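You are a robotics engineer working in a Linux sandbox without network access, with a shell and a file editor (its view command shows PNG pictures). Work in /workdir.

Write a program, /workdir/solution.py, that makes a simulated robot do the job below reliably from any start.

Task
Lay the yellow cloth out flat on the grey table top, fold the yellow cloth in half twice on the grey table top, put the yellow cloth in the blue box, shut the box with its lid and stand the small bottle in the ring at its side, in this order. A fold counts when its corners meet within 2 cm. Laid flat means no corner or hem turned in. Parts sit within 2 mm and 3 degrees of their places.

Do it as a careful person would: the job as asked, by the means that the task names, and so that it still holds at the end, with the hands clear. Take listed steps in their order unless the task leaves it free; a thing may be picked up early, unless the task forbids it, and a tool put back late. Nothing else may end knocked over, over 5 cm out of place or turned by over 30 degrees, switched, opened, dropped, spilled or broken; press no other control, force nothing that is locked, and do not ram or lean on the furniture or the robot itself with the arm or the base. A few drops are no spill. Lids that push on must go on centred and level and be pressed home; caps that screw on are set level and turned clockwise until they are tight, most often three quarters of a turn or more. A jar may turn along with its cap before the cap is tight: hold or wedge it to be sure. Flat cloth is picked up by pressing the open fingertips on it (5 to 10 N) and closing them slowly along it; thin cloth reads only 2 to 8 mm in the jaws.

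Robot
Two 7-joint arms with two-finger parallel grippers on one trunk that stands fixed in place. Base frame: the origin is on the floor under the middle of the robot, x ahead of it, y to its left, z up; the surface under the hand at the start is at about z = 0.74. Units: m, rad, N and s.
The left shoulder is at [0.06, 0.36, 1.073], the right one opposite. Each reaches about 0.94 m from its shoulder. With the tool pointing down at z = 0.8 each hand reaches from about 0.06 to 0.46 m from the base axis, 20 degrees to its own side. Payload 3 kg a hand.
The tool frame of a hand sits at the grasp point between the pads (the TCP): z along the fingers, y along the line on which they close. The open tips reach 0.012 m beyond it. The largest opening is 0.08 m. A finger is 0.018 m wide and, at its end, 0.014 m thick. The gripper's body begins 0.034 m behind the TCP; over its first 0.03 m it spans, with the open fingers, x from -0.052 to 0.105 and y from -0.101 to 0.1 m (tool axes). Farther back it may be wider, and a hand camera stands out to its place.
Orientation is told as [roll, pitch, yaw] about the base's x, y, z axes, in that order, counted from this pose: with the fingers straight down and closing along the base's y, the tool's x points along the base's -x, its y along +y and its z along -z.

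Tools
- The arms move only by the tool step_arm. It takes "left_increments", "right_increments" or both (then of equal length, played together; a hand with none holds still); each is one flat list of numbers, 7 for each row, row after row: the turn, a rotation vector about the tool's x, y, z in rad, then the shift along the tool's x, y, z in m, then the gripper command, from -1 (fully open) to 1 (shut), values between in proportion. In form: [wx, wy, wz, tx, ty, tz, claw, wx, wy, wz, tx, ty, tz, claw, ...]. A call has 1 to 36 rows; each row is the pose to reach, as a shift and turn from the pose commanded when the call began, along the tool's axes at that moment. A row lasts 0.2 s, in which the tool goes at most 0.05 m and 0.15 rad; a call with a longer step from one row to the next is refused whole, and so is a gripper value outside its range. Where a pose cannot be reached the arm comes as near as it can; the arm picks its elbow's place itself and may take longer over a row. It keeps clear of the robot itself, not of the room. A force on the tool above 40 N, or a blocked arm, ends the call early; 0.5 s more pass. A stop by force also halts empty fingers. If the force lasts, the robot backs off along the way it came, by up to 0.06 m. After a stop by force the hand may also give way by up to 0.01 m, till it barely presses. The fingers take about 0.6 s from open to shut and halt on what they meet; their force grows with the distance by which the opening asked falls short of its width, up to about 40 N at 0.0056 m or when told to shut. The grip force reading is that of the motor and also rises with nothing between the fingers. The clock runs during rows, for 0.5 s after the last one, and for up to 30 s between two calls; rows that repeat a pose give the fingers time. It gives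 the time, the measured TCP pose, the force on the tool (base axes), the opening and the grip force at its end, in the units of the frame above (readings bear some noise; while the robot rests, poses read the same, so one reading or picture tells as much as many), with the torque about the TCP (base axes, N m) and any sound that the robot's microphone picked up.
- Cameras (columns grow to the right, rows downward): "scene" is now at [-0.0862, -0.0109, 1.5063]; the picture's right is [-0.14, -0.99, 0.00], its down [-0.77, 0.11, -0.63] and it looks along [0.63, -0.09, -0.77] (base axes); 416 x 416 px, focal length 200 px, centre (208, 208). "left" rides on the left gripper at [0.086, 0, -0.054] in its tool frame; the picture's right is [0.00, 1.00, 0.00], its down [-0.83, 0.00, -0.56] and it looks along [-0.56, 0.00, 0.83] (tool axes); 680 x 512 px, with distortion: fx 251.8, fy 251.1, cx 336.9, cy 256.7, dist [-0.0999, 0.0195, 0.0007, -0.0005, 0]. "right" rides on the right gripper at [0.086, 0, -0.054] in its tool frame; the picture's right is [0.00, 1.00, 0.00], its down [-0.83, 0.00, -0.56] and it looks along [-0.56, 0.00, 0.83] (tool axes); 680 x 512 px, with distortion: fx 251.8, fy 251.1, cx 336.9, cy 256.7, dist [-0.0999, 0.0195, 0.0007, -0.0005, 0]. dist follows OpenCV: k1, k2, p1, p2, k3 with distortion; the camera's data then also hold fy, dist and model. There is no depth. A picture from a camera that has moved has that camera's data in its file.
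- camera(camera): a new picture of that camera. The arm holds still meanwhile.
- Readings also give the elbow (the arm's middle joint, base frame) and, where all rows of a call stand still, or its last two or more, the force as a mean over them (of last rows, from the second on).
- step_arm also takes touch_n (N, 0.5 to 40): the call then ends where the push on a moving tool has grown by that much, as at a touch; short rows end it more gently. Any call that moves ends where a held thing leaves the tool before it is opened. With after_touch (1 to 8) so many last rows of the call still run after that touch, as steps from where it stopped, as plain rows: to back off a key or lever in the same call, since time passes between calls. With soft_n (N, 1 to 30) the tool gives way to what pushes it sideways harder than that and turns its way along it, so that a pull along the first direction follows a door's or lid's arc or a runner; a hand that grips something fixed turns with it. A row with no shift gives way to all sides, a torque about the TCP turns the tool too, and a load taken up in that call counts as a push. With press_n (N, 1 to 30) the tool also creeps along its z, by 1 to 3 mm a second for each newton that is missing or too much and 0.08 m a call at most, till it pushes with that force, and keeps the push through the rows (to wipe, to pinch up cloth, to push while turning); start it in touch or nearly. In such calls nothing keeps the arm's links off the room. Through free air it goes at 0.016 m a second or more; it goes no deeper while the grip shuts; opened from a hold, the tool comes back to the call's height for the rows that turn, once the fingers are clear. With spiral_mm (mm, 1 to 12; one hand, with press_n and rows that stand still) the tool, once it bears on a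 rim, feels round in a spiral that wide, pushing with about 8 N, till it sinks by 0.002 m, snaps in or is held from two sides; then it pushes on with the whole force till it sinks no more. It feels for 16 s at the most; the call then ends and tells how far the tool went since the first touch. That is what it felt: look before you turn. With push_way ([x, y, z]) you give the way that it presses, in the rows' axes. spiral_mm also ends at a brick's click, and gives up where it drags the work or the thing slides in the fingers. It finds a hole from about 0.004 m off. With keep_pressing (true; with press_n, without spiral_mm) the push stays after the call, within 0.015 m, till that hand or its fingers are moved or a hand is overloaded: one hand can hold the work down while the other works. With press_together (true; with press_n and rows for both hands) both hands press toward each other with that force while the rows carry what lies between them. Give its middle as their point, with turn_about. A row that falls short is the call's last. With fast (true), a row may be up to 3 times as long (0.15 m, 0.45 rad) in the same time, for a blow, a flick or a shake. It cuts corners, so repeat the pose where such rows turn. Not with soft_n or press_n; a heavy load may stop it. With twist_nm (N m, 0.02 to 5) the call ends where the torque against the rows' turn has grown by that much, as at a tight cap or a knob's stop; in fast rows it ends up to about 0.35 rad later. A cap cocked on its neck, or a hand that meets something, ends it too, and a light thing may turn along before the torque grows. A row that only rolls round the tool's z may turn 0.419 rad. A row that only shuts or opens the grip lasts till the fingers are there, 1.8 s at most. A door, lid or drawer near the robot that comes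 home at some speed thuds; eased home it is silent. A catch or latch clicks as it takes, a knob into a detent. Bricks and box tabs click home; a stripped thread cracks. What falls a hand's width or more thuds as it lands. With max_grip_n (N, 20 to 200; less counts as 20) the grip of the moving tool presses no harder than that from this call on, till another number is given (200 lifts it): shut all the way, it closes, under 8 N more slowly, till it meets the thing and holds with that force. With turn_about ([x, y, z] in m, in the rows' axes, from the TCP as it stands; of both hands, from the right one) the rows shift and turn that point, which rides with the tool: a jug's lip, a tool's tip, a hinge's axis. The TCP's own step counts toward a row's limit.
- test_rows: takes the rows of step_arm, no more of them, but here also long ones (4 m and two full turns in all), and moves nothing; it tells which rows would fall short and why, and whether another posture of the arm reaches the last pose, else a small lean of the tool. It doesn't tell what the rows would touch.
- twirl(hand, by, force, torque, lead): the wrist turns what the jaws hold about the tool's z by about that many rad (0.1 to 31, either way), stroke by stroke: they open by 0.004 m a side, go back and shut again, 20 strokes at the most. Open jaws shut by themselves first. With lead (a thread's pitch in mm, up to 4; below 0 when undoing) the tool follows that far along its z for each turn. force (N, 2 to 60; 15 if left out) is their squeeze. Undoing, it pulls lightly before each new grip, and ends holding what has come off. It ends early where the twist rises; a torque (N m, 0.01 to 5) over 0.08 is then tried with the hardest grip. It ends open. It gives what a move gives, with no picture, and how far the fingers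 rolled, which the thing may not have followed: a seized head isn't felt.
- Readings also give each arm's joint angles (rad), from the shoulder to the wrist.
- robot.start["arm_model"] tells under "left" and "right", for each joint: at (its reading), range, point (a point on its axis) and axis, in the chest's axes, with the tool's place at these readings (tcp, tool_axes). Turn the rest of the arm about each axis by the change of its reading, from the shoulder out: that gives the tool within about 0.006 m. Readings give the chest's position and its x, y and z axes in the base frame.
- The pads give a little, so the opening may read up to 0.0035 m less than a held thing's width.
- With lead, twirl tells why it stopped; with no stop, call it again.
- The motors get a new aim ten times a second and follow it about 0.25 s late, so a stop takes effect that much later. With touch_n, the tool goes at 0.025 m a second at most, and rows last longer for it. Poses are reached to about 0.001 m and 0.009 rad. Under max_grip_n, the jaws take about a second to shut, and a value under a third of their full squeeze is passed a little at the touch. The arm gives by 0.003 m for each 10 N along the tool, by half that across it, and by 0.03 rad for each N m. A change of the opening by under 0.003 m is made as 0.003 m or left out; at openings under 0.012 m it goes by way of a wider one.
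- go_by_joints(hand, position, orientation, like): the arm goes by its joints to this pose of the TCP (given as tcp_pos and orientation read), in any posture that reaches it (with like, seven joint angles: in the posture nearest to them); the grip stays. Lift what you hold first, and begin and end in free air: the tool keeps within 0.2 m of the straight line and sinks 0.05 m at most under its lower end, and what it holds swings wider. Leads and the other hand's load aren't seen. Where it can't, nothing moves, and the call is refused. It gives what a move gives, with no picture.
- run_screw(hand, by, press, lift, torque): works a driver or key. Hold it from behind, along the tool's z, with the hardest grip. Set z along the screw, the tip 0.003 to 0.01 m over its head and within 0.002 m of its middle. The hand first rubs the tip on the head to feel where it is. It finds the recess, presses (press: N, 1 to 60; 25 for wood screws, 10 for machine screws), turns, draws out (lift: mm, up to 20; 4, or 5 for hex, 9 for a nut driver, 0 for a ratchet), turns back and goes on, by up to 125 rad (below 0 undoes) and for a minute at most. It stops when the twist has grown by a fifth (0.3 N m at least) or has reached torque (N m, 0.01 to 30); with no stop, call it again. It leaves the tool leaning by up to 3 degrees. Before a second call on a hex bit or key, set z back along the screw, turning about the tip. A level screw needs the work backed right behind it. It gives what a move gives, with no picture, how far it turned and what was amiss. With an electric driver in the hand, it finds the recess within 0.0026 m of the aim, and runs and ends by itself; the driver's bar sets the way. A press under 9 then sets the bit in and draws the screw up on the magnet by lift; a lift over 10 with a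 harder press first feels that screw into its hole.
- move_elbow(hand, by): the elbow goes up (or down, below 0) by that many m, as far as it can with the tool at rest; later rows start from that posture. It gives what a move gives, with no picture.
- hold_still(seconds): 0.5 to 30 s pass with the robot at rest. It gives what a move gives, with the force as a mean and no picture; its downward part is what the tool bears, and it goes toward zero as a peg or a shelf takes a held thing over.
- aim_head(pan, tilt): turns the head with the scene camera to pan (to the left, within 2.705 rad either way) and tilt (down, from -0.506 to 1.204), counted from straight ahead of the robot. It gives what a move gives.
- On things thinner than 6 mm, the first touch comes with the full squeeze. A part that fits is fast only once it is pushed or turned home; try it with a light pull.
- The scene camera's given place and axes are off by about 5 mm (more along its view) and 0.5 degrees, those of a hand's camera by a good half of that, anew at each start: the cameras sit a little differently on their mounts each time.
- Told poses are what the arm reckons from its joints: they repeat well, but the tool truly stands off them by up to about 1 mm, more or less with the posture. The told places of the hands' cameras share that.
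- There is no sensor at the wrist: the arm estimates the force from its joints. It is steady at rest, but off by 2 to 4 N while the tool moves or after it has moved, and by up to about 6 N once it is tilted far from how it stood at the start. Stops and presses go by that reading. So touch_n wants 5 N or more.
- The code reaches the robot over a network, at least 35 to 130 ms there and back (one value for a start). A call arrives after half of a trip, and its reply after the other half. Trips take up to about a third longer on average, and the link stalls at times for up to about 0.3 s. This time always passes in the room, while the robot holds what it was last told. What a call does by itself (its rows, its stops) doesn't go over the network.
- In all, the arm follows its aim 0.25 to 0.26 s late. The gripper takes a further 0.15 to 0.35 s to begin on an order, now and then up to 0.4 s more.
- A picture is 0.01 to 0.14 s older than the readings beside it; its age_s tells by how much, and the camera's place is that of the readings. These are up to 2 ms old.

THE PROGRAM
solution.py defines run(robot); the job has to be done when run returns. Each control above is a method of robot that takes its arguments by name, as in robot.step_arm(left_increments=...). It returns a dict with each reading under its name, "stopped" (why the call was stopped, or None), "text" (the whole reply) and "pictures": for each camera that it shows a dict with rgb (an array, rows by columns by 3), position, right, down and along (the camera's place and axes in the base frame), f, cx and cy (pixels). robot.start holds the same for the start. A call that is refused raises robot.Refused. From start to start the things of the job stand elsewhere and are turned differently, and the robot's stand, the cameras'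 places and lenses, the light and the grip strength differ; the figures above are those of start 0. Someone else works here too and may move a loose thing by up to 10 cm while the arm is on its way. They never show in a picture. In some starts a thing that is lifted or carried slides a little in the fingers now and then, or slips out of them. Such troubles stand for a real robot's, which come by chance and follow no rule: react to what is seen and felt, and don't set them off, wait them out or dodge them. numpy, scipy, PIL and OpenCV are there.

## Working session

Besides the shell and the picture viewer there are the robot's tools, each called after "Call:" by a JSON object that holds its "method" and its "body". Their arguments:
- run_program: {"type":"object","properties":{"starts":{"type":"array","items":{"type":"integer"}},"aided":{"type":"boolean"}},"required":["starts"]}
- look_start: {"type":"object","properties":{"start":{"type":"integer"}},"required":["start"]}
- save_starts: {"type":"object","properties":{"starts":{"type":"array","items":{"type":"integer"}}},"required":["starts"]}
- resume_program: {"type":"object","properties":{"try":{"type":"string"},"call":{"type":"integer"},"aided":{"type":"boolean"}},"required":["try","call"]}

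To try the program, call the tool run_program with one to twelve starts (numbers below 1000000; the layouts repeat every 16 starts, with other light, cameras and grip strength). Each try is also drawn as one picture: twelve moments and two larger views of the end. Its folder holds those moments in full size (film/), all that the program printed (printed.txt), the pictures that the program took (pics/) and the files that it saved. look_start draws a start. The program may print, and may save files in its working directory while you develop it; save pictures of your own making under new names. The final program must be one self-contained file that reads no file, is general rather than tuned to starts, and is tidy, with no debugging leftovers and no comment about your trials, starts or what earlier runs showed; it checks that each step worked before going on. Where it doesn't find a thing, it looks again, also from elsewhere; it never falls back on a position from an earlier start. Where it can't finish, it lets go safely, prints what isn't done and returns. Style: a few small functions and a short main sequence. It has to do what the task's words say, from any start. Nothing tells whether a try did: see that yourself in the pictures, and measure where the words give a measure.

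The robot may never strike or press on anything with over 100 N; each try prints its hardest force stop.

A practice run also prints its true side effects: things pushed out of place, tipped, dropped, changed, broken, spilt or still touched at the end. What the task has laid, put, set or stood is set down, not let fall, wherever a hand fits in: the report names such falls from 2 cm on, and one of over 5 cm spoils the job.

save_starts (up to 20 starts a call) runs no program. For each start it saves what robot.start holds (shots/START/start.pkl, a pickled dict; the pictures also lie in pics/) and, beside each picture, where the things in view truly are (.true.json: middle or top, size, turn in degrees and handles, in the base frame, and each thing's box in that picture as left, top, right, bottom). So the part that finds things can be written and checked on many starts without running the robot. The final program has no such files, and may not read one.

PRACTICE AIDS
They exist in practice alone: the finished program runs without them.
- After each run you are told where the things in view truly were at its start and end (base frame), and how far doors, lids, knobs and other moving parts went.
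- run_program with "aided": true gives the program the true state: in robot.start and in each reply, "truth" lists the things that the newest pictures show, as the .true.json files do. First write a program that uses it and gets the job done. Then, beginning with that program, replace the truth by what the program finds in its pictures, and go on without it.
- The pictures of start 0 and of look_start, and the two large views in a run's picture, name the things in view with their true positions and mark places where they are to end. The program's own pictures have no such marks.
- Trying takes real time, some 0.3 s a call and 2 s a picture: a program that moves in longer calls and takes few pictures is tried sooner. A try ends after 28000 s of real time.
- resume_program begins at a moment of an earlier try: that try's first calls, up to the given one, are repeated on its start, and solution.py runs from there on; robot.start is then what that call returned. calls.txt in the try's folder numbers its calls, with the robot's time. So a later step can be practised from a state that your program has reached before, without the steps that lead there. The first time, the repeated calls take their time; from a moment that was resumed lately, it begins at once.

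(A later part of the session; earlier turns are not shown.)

View /tmp/m.png

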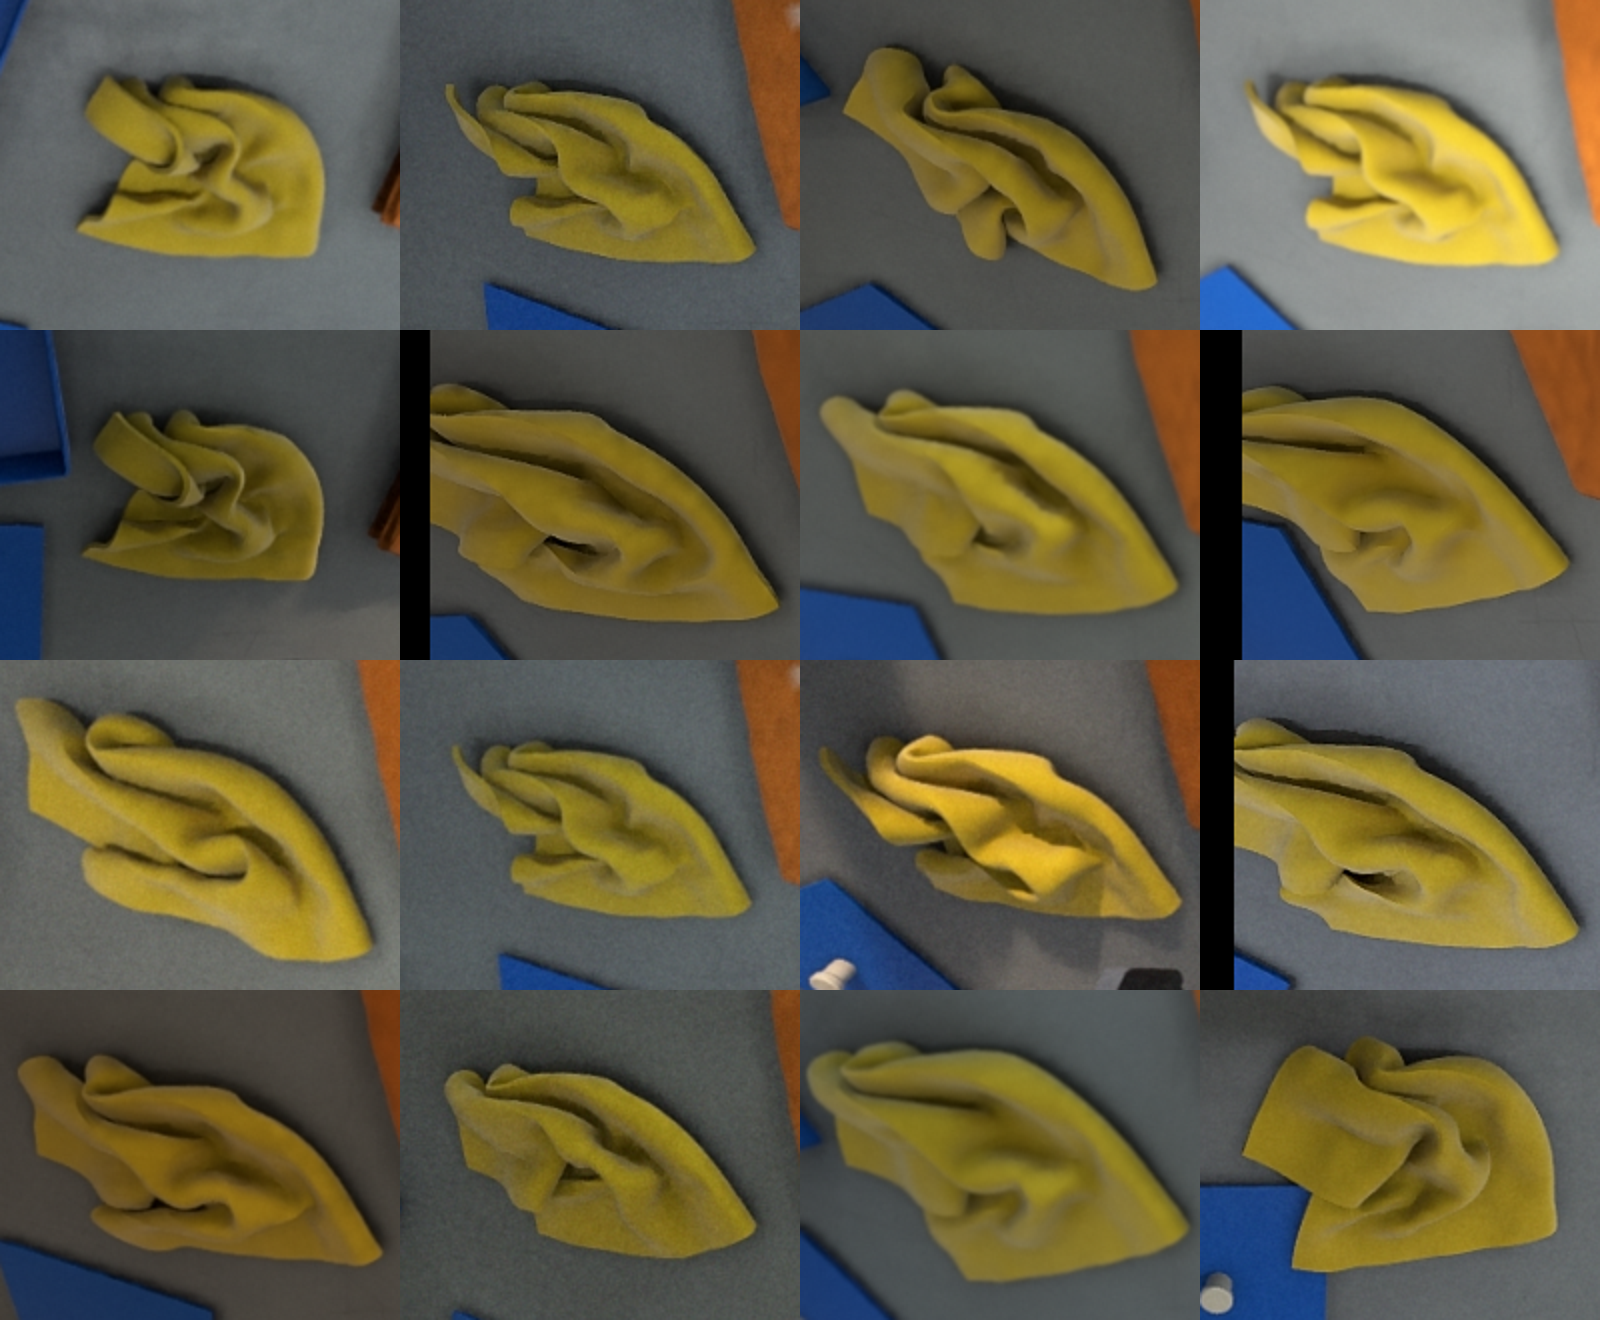

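```bash
mkdir -p /workdir/dev && cd /workdir/dev && cat > base.py <<'EOF'
import pickle
import numpy as np
import cv2
from scipy.spatial.transform import Rotation as Rot

HANDS = ("left", "right")
R_DOWN = np.diag([-1.0, 1.0, -1.0])


def ori(roll=0.0, pitch=0.0, yaw=0.0):
    return Rot.from_euler("xyz", [roll, pitch, yaw]).as_matrix() @ R_DOWN


class Rig:
    def __init__(self, robot):
        self.robot = robot
        self.state = dict(robot.start)
        self.claw = {h: (1.0 if self.state[h + "_grip_width"] < 0.02 else 1 - self.state[h + "_grip_width"] / 0.04) for h in HANDS}
        self.n = 0

    def pose(self, h):
        return np.array(self.state[h + "_tcp_pos"]), ori(*self.state[h + "_orientation"])

    def take(self, r):
        self.state.update(r)
        return r

    def rows(self, h, way, n):
        p0, R0 = self.pose(h)
        out = []
        for (p, R, c) in way:
            out += list(Rot.from_matrix(R0.T @ R).as_rotvec()) + list(R0.T @ (p - p0)) + [c]
        return [float(v) for v in out]

    def play(self, paths, **kw):
        n = len(next(iter(paths.values())))
        r = None
        for i in range(0, n, 36):
            args = {h + "_increments": self.rows(h, w[i:i + 36], 0) for h, w in paths.items()}
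            r = self.take(self.robot.step_arm(**args, **kw))
            for h, w in paths.items():
                self.claw[h] = w[i:i + 36][-1][2]
            if r["stopped"]:
                print("stopped:", r["stopped"])
                break
        return r

    def move(self, goals, step=0.04, turn=0.13, hold=0, **kw):
        """goals: hand -> list of (p, R, claw) waypoints (None keeps)"""
        cur = {h: (*self.pose(h), self.claw[h]) for h in goals}
        paths = {h: [] for h in goals}
        for k in range(len(next(iter(goals.values())))):
            nxt, n = {}, 1
            for h in goals:
                g = tuple(goals[h][k]) + (None,) * (3 - len(goals[h][k]))
                nxt[h] = tuple(cur[h][i] if g[i] is None else (np.array(g[i], float) if i < 2 else g[i]) for i in range(3))
                n = max(n, np.linalg.norm(nxt[h][0] - cur[h][0]) / step, Rot.from_matrix(cur[h][1].T @ nxt[h][1]).magnitude() / turn)
            n = int(np.ceil(n))
            for h in goals:
                (p0, R0, c0), (p1, R1, c1) = cur[h], nxt[h]
                w = Rot.from_matrix(R0.T @ R1).as_rotvec()
                for t in np.arange(1, n + 1) / n:
                    paths[h].append((p0 + t * (p1 - p0), R0 @ Rot.from_rotvec(w * t).as_matrix(), c0 + t * (c1 - c0)))
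            cur = nxt
        for h in goals:
            paths[h] += [paths[h][-1]] * hold
        return self.play(paths, **kw)

    def go(self, h, p=None, R=None, claw=None, **kw):
        return self.move({h: [(p, R, claw)]}, **kw)

    def shot(self, cam, tag=""):
        r = self.robot.camera(camera=cam)
        self.n += 1
        pic = r["pictures"][cam]
        pickle.dump(dict(pic=pic, truth=r.get("truth"), state={k: v for k, v in self.state.items() if k not in ("pictures", "arm_model")}), open(f"s{self.n:03d}_{cam}_{tag}.pkl", "wb"))
        self.truth = r.get("truth")
        return pic

    def say(self, tag=""):
        s = self.state
        print(tag, "t=%.1f" % s["clock"], *[f"{h[0].upper()} p={s[h+'_tcp_pos']} o={s[h+'_orientation']} F={s[h+'_contact_force']} w={s[h+'_grip_width']} gf={s[h+'_grip_force']}" for h in HANDS], sep=" | ")

    def thing(self, name):
        tr = self.truth
        tr = tr["things"] if isinstance(tr, dict) else tr
        return next((t for t in tr if t["name"] == name), None)

EOF
cat > e1.py <<'EOF'
import time
def run(robot):
    g = Rig(robot)
    print(robot.start.keys(), robot.start.get("truth"))
    g.truth = robot.start["truth"]
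    P = 0.594
    t = time.time()
    r = g.go("right", [0.55, -0.41, 1.0], ori(0, P, 0)); g.say()
    print(r["text"], r.keys(), list(r["pictures"]), time.time() - t)
    g.shot("right", "cloth"); print(time.time() - t)
    g.go("right", [0.45, -0.66, 0.93], ori(0, P, 0)); g.say()
    g.shot("right", "box")
    g.go("right", [0.62, -0.70, 0.90], ori(0, 0, 0)); g.say()
    g.shot("right", "lid")
    g.go("right", [0.50, -0.70, 0.87], ori(0, 0, -0.8)); g.say()
    g.shot("right", "bottle")
    g.go("right", [0.36, -0.74, 0.86], ori(0, 0, -1.8)); g.say()
    g.shot("right", "ring")
    g.go("right", [0.40, -0.6, 1.0], ori(0, 0, 0)); g.say()
    g.go("right", [0.50, -0.42, 0.9], ori(0, 0, 0)); g.say()
    g.shot("right", "cloth")
    g.go("right", [0.50, -0.42, 0.765], ori(0, 0, 0), step=0.02); g.say()
    g.go("right", claw=1, hold=4); g.say()
    g.shot("right", "cloth")
    g.go("right", [0.50, -0.42, 1.1], ori(0, 0, 0), step=0.03); g.say()
    g.shot("right", "cloth")
    g.shot("scene", "cloth")
    g.shot("left", "cloth")
    print(g.thing("yellow cloth"))
    print(time.time() - t)
EOF
cat base.py e1.py > ../solution.py
```

```text
(no output)
```

Call:
{"method": "run_program", "body": {"starts": [0], "aided": true}}

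```text
start 0: the program ran to its end; ended at 23 s after 20 calls; force stops 0; side effects: plate cloth is still touched; picture: runs/002_start0/film.png
truly, at the start (base frame, m): yellow cloth middle [0.488, -0.413, 0.758], its own corners [[0.465, -0.422, 0.743], [0.411, -0.499, 0.762], [0.557, -0.521, 0.744], [0.579, -0.337, 0.743]], 39% lying open; grey table top top [0.597, -0.203, 0.74], turned 90.0 degrees; cloth box top [0.375, -0.664, 0.744], turned -115.0 degrees; blue box middle [0.367, -0.68, 0.762], turned -115.0 degrees; blue lid middle [0.745, -0.683, 0.757], turned -16.0 degrees; small bottle middle [0.562, -0.783, 0.787], turned 96.0 degrees; folded orange t-shirt middle [0.449, -0.165, 0.771], turned -89.0 degrees; folded orange t-shirt middle [0.452, -0.16, 0.75], turned -91.0 degrees; orange t-shirt middle [0.474, 0.234, 0.766], its own corners (two of the hem, then the upper outer ends) [[0.492, 0.227, 0.741], [0.458, 0.285, 0.741], [0.436, 0.321, 0.745], [0.54, 0.161, 0.741]], the middle of its top edge [0.474, 0.349, 0.741], 24% lying open
truly, at the end (base frame, m): yellow cloth middle [0.496, -0.417, 1.025], its own corners [[0.451, -0.397, 0.905], [0.444, -0.459, 0.956], [0.538, -0.458, 0.979], [0.554, -0.417, 0.93]], 17% lying open; grey table top top [0.597, -0.203, 0.74], turned 90.0 degrees; cloth box top [0.375, -0.664, 0.744], turned -115.0 degrees; blue box middle [0.367, -0.68, 0.762], turned -115.0 degrees; blue lid middle [0.745, -0.683, 0.757], turned -16.0 degrees; small bottle middle [0.562, -0.783, 0.787], turned 96.0 degrees; folded orange t-shirt middle [0.449, -0.165, 0.771], turned -89.0 degrees; folded orange t-shirt middle [0.452, -0.16, 0.75], turned -91.0 degrees; orange t-shirt middle [0.474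, 0.234, 0.766], its own corners (two of the hem, then the upper outer ends) [[0.492, 0.227, 0.741], [0.458, 0.285, 0.741], [0.436, 0.321, 0.745], [0.54, 0.161, 0.741]], the middle of its top edge [0.474, 0.349, 0.741], 24% lying open
.887] dict_keys(['stopped', 'text', 'clock', 'left_tcp_pos', 'left_orientation', 'left_contact_force', 'left_ft_torque', 'left_grip_width', 'left_grip_force', 'left_joint angles', 'left_elbow', 'right_tcp_pos', 'right_orientation', 'right_contact_force', 'right_ft_torque', 'right_grip_width', 'right_grip_force', 'right_joint angles', 'right_elbow', "right joints allow a turn about the tool's z of", 'chest position', 'chest axes', 'head pan, tilt', 'truth', 'pictures']) [] 1.6701769828796387
3.080362319946289
 | t=3.8 | L p=[0.4811, -0.0532, 1.0326] o=[0.0, 0.0, 0.0] F=[0.5, 0.2, -0.3] w=0.08 gf=0.0 | R p=[0.4507, -0.6607, 0.9298] o=[0.005, 0.593, 0.004] F=[0.4, 2.1, -0.6] w=0.08 gf=0.1
 | t=5.5 | L p=[0.4814, -0.0535, 1.0325] o=[0.0, 0.0, 0.0] F=[1.3, -0.1, -0.2] w=0.08 gf=0.2 | R p=[0.6207, -0.6998, 0.901] o=[-0.002, -0.004, 0.005] F=[0.7, -0.3, -0.3] w=0.08 gf=0.2
 | t=7.6 | L p=[0.4812, -0.0535, 1.0325] o=[0.0, 0.0, 0.0] F=[0.8, -0.4, -0.1] w=0.08 gf=0.0 | R p=[0.4994, -0.6993, 0.8701] o=[-0.005, 0.0, -0.81] F=[-0.1, 0.5, -1.9] w=0.08 gf=0.1
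 | t=9.8 | L p=[0.4812, -0.0534, 1.0325] o=[0.0, 0.0, 0.0] F=[0.8, -0.6, -0.5] w=0.08 gf=0.0 | R p=[0.3603, -0.7408, 0.86] o=[0.005, 0.001, -1.798] F=[1.1, 0.2, -1.0] w=0.08 gf=0.2
 | t=13.2 | L p=[0.4812, -0.0537, 1.0324] o=[0.0, 0.0, 0.0] F=[0.1, -0.8, -0.4] w=0.08 gf=0.3 | R p=[0.3999, -0.6004, 0.9999] o=[0.002, 0.007, 0.007] F=[1.8, 0.2, -1.4] w=0.08 gf=0.0
 | t=14.9 | L p=[0.4813, -0.0536, 1.0324] o=[0.0, 0.0, 0.0] F=[0.9, -1.0, -0.5] w=0.08 gf=0.1 | R p=[0.5016, -0.4196, 0.8996] o=[0.0, -0.002, -0.002] F=[0.5, 0.2, -1.7] w=0.08 gf=0.0
 | t=17.0 | L p=[0.4812, -0.0534, 1.0325] o=[0.0, 0.0, 0.0] F=[-0.1, -1.0, -0.5] w=0.08 gf=0.1 | R p=[0.4989, -0.4203, 0.7655] o=[0.002, -0.004, -0.002] F=[1.3, -0.1, -0.1] w=0.08 gf=0.0
 | t=19.3 | L p=[0.4814, -0.0535, 1.0324] o=[0.0, 0.0, 0.0] F=[0.1, -0.8, -0.6] w=0.08 gf=0.0 | R p=[0.4993, -0.4204, 0.7656] o=[0.002, -0.004, 0.0] F=[0.8, -0.2, -0.5] w=0.0048 gf=41.1
 | t=22.3 | L p=[0.4815, -0.0535, 1.0323] o=[0.0, 0.0, 0.0] F=[0.3, -1.0, -0.4] w=0.08 gf=0.1 | R p=[0.5012, -0.4189, 1.1001] o=[-0.005, 0.002, 0.0] F=[0.3, 1.0, -1.3] w=0.0048 gf=39.9
{'name': 'yellow cloth', 'centre': [0.496, -0.417, 1.025], 'corners': [[0.415, -0.399, 0.998], [0.476, -0.473, 0.998], [0.578, -0.394, 1.037], [0.563, -0.359, 1.044]], 'top_z': 1.122, 'own_corners': [[0.451, -0.397, 0.905], [0.444, -0.459, 0.956], [0.538, -0.458, 0.979], [0.552, -0.416, 0.929]], 'lies_open': 0.17}
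48.83173871040344
```

```bash
cd /workdir; ls -R runs/002_start0; cat runs/002_start0/calls.txt; head -c 5000 runs/002_start0/printed.txt | tail -c 2500
```

```text
runs/002_start0:
calls.txt
film
film.png
pics
printed.txt
s001_right_cloth.pkl
s002_right_box.pkl
s003_right_lid.pkl
s004_right_bottle.pkl
s005_right_ring.pkl
s006_right_cloth.pkl
s007_right_cloth.pkl
s008_right_cloth.pkl
s009_scene_cloth.pkl
s010_left_cloth.pkl
solution.py

runs/002_start0/film:
00_0s.png
01_0s.png
02_6s.png
03_6s.png
04_13s.png
05_13s.png
06_19s.png
07_19s.png
08_22s.png
09_22s.png
10_23s.png
11_23s.png

runs/002_start0/pics:
000_left.json
000_left.png
000_right.json
000_right.png
000_scene.json
000_scene.png
002_right.json
002_right.png
004_right.json
004_right.png
007_right.json
007_right.png
009_right.json
009_right.png
011_right.json
011_right.png
015_right.json
015_right.png
019_right.json
019_right.png
021_right.json
021_right.png
022_scene.json
022_scene.png
023_left.json
023_left.png
1 1.8 s step_arm
2 1.8 s camera
3 3.8 s step_arm
4 3.8 s camera
5 5.5 s step_arm
6 5.6 s camera
7 7.6 s step_arm
8 7.6 s camera
9 9.8 s step_arm
10 9.8 s camera
11 13.2 s step_arm
12 14.9 s step_arm
13 15.0 s camera
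14 17.0 s step_arm
15 19.3 s step_arm
16 19.4 s camera
17 22.3 s step_arm
18 22.4 s camera
19 22.4 s camera
20 22.5 s camera
: [0.5492, -0.4099, 1.0]
right_orientation: [0.0, 0.596, -0.002]
right_contact_force: [0.1, 2.3, -0.9]
right_ft_torque: [-0.25, 0.16, 0.13]
right_grip_width: 0.08
right_grip_force: 0.1
right_joint angles: [-0.304, 0.284, 0.241, 1.854, -0.094, 1.607, -0.023]
right_elbow: [0.2241, -0.3911, 1.3538]
right joints allow a turn about the tool's z of: [2.094, -3.665]
chest position: [-0.0003, -0.0001, 1.073]
chest axes: [[1.0, 0.0001, 0.0004], [-0.0001, 1.0, 0.0], [-0.0004, 0.0, 1.0]]
head pan, tilt: [-0.14, 0.887] dict_keys(['stopped', 'text', 'clock', 'left_tcp_pos', 'left_orientation', 'left_contact_force', 'left_ft_torque', 'left_grip_width', 'left_grip_force', 'left_joint angles', 'left_elbow', 'right_tcp_pos', 'right_orientation', 'right_contact_force', 'right_ft_torque', 'right_grip_width', 'right_grip_force', 'right_joint angles', 'right_elbow', "right joints allow a turn about the tool's z of", 'chest position', 'chest axes', 'head pan, tilt', 'truth', 'pictures']) [] 1.6701769828796387
3.080362319946289
 | t=3.8 | L p=[0.4811, -0.0532, 1.0326] o=[0.0, 0.0, 0.0] F=[0.5, 0.2, -0.3] w=0.08 gf=0.0 | R p=[0.4507, -0.6607, 0.9298] o=[0.005, 0.593, 0.004] F=[0.4, 2.1, -0.6] w=0.08 gf=0.1
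 | t=5.5 | L p=[0.4814, -0.0535, 1.0325] o=[0.0, 0.0, 0.0] F=[1.3, -0.1, -0.2] w=0.08 gf=0.2 | R p=[0.6207, -0.6998, 0.901] o=[-0.002, -0.004, 0.005] F=[0.7, -0.3, -0.3] w=0.08 gf=0.2
 | t=7.6 | L p=[0.4812, -0.0535, 1.0325] o=[0.0, 0.0, 0.0] F=[0.8, -0.4, -0.1] w=0.08 gf=0.0 | R p=[0.4994, -0.6993, 0.8701] o=[-0.005, 0.0, -0.81] F=[-0.1, 0.5, -1.9] w=0.08 gf=0.1
 | t=9.8 | L p=[0.4812, -0.0534, 1.0325] o=[0.0, 0.0, 0.0] F=[0.8, -0.6, -0.5] w=0.08 gf=0.0 | R p=[0.3603, -0.7408, 0.86] o=[0.005, 0.001, -1.798] F=[1.1, 0.2, -1.0] w=0.08 gf=0.2
 | t=13.2 | L p=[0.4812, -0.0537, 1.0324] o=[0.0, 0.0, 0.0] F=[0.1, -0.8, -0.4] w=0.08 gf=0.3 | R p=[0.3999, -0.6004, 0.9999] o=[0.002, 0.007, 0.007] F=[1.8, 0.2, -1.4] w=0.08 gf=0.0
 | t=14.9 | L p=[0.4813, -0.0536, 1.0324] o=[0.0, 0.0, 0.0] F=[0.9, -1.0, -0.5] w=0.08 gf=0.1 | R p=[0.5016, -0.4196, 0.8996] o=[0.0, -0.002, -0.002] F=[0.5, 0.2, -1.7] w=0.08 gf=0.0
 | t=17.0 | L p=[0.4812, -0.0534, 1.0325] o=[0.0, 0.0, 0.0] F=[-0.1, -1.0, -0.5] w=0.08 gf=0.1 | R p=[0.4989, -0.4203, 0.7655] o=[0.002, -0.004, -0.002] F=[1.3, -0.1, -0.1] w=0.08 gf=0.0
 | t=19.3 | L p=[0.4814, -0.0535, 1.0324] o=[0.0, 0.0, 0.0] F=[0.1, -0.8, -0.6] w=0.08 gf=0.0 | R p=[0.4993, -0.4204, 0.7656] o=[0.002, -0.004, 0.0] F=[0.8, -0.2, -0.5] w=0.0048 gf=41.1
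 | t=22.3 | 
```

View /workdir/runs/002_start0/film.png

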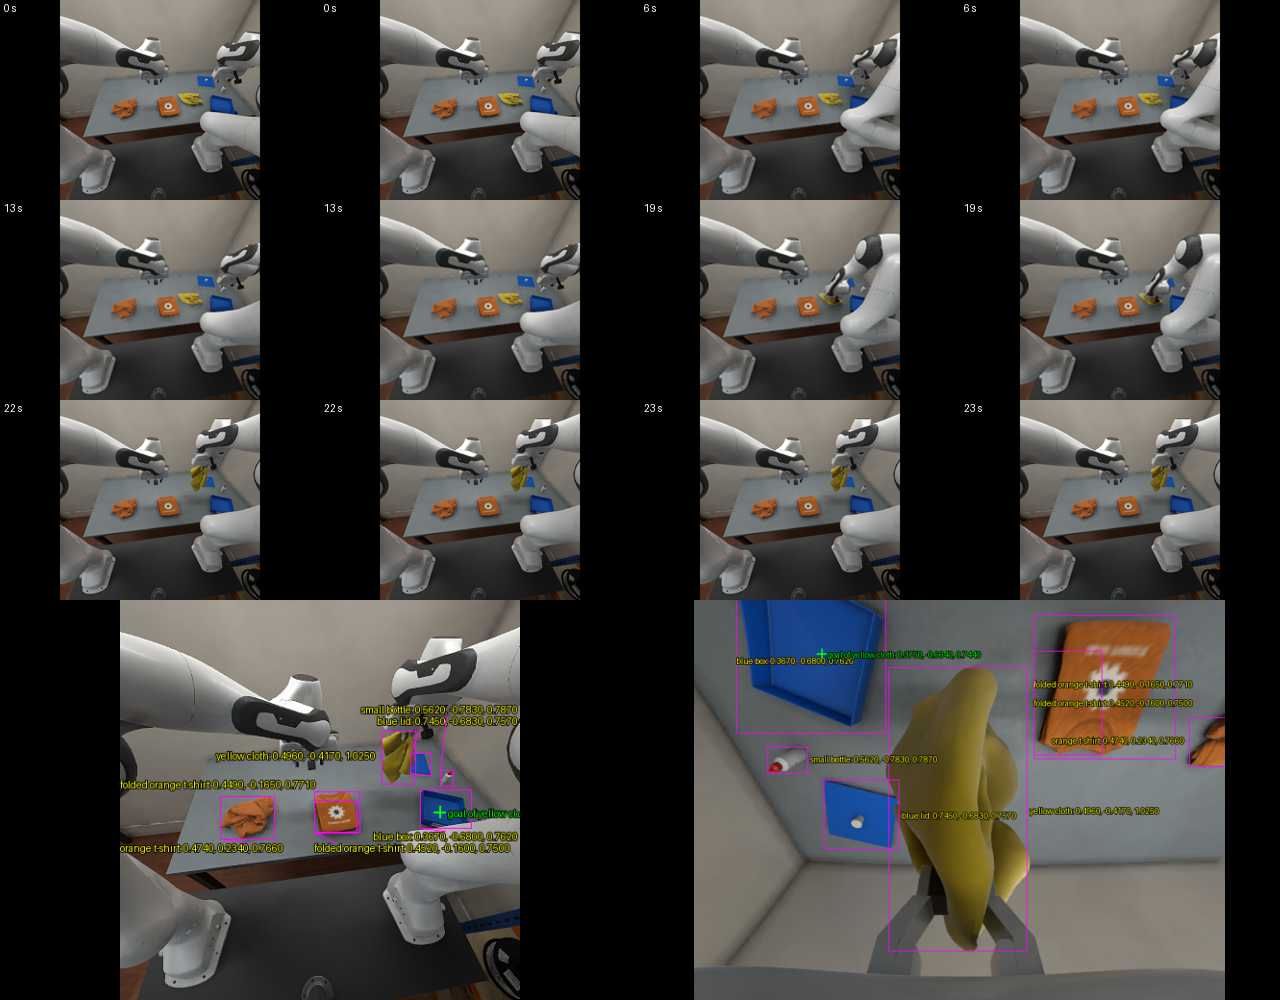

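```bash
cd /workdir; cat > dev/mont.py <<'EOF'
import sys
from PIL import Image, ImageDraw
def mont(files, out, cols=2, w=680, h=512):
    rows=(len(files)+cols-1)//cols
    W=Image.new('RGB',(w*cols,h*rows))
    for i,f in enumerate(files):
        im=Image.open(f).convert('RGB'); s=min(w/im.width,h/im.height)
        im=im.resize((int(im.width*s),int(im.height*s)),Image.LANCZOS)
        ImageDraw.Draw(im).text((3,3),'/'.join(f.split('/')[-3:]).replace('/pics','').replace('runs/',''),fill=(0,255,0))
        W.paste(im,(w*(i%cols),h*(i//cols)))
    W.save(out)
if __name__=='__main__':
    cols,w,h=map(int,sys.argv[1:4]); mont(sys.argv[4:],'/tmp/m.png',cols,w,h)
EOF
cd runs/002_start0/pics; python3 /workdir/dev/mont.py 2 680 512 002_right.png 004_right.png 007_right.png 009_right.png 011_right.png 023_left.png
```

```text
(no output)
```

View /tmp/m.png

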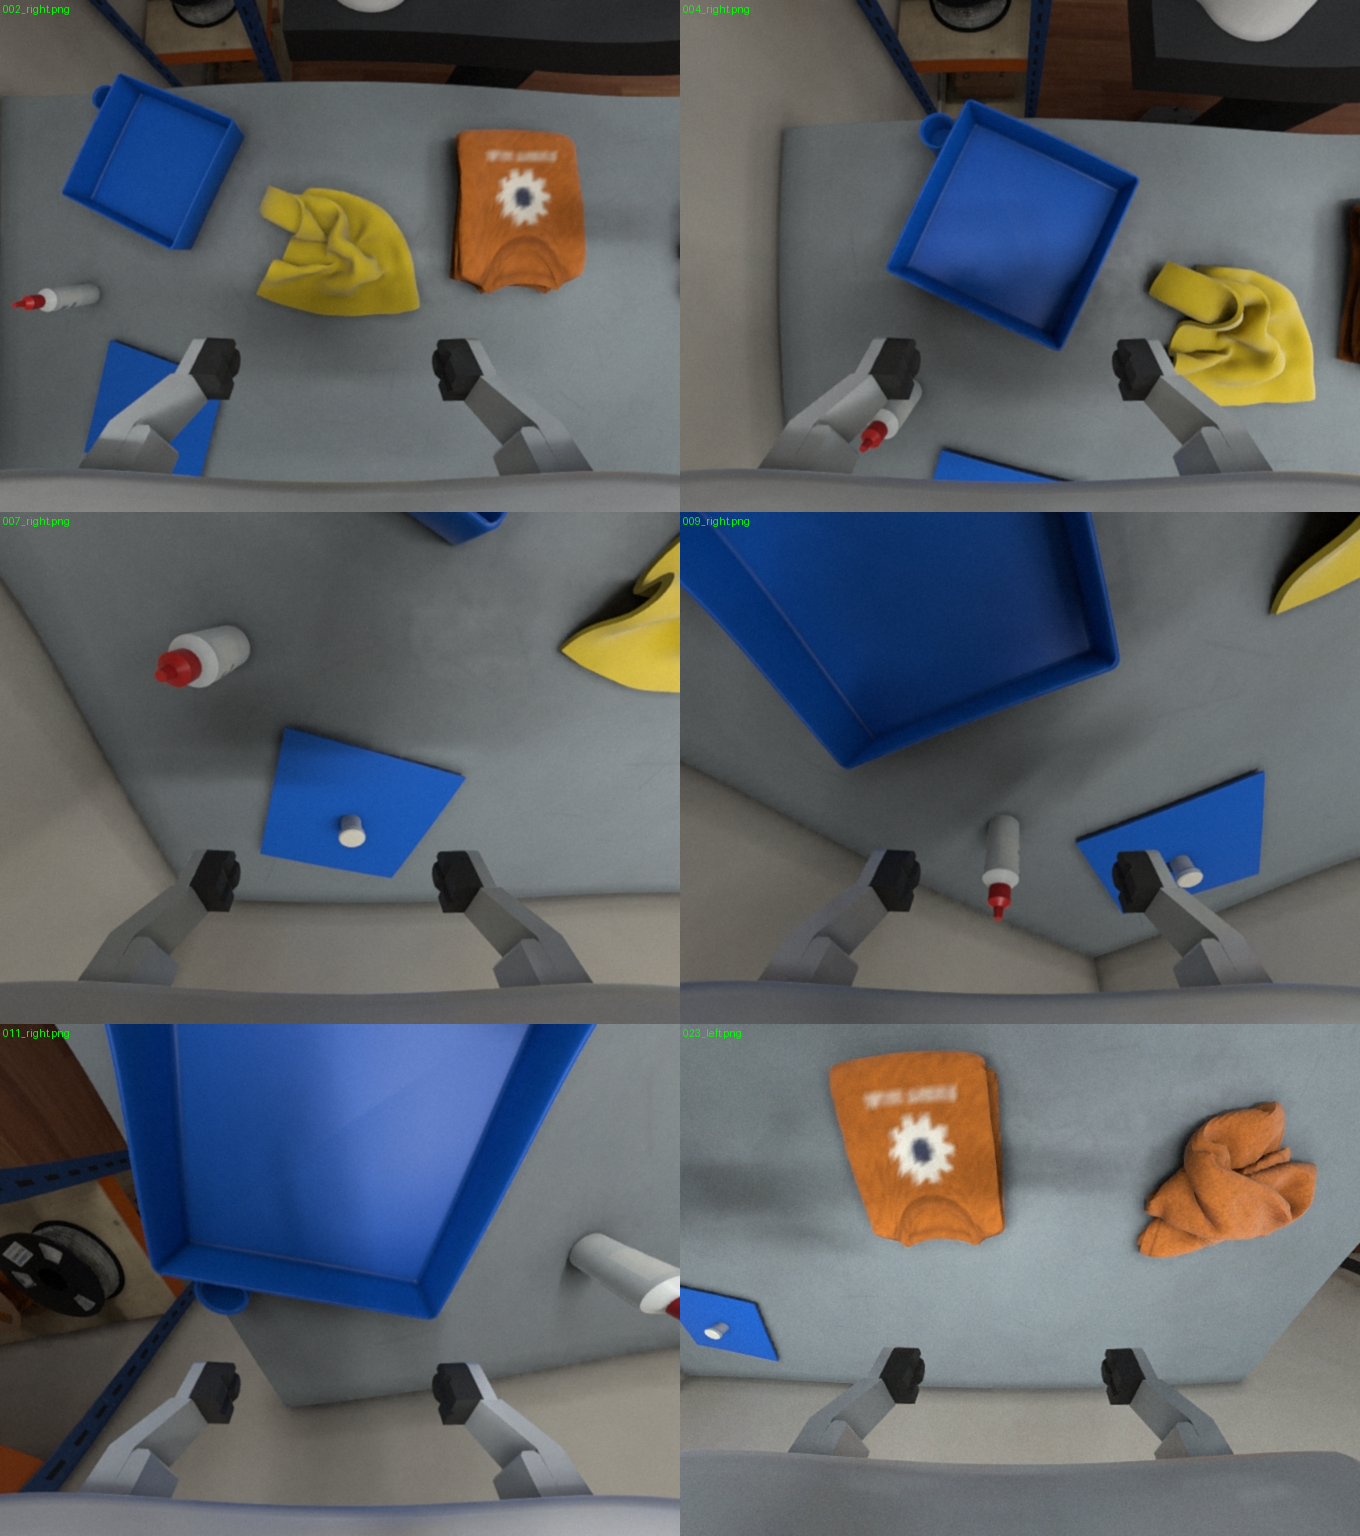

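```bash
cd /workdir/dev && cat > e2.py <<'EOF'
import time
def claw_for(w):
    return 1 - w / 0.04

def pinch(g, h, xy, yaw, w=0.04, force=7, n=8):
    R = ori(0, 0, yaw)
    g.move({h: [([*xy, 0.85], R, claw_for(w)), ([*xy, 0.765], R)]}); g.say("above")
    g.go(h, [*xy, 0.745], R, step=0.005, touch_n=5); g.say("touch")
    p, R = g.pose(h)
    g.play({h: [(p, R, c) for c in list(np.linspace(claw_for(w), 1, n)) + [1, 1, 1]]}, press_n=force); g.say("pinched")

def run(robot):
    t = time.time()
    g = Rig(robot)
    g.truth = robot.start["truth"]
    g.go("right", [0.55, -0.41, 1.0], ori(0, .594, 0))
    g.shot("right", "cloth")
    cl = g.thing("yellow cloth")
    c = np.array(cl["own_corners"][2]); m = np.array(cl["centre"])
    d = (m - c)[:2]; d /= np.linalg.norm(d)
    yaw = (np.arctan2(d[1], d[0])) % np.pi - np.pi / 2
    pinch(g, "right", c[:2] + 0.012 * d, yaw, w=0.05)
    g.shot("right", "pinched")
    p, R = g.pose("right")
    g.go("right", p + [0, 0, 0.05], step=0.02); g.say()
    g.shot("right", "pinched")
    g.move({"right": [([0.55, -0.4, 1.0], R), ([0.55, -0.25, 1.28], ori(0, 0, 0))], "left": [([0.5, 0.15, 1.05], ori(0, -0.4, -0.7)), ([0.55, 0.05, 1.05], ori(0, -0.85, -1.57))]}, hold=5); g.say()
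    for yaw in (0, 0.6, 1.2, -0.6, -1.2):
        g.go("right", None, ori(0, 0, yaw), hold=3); g.say()
        g.shot("left", "hang")
        print(g.thing("yellow cloth"))
    g.shot("scene", "hang")
    g.shot("right", "hang")
    print(time.time() - t)
EOF
cat base.py e2.py > ../solution.py
```

```text
(no output)
```

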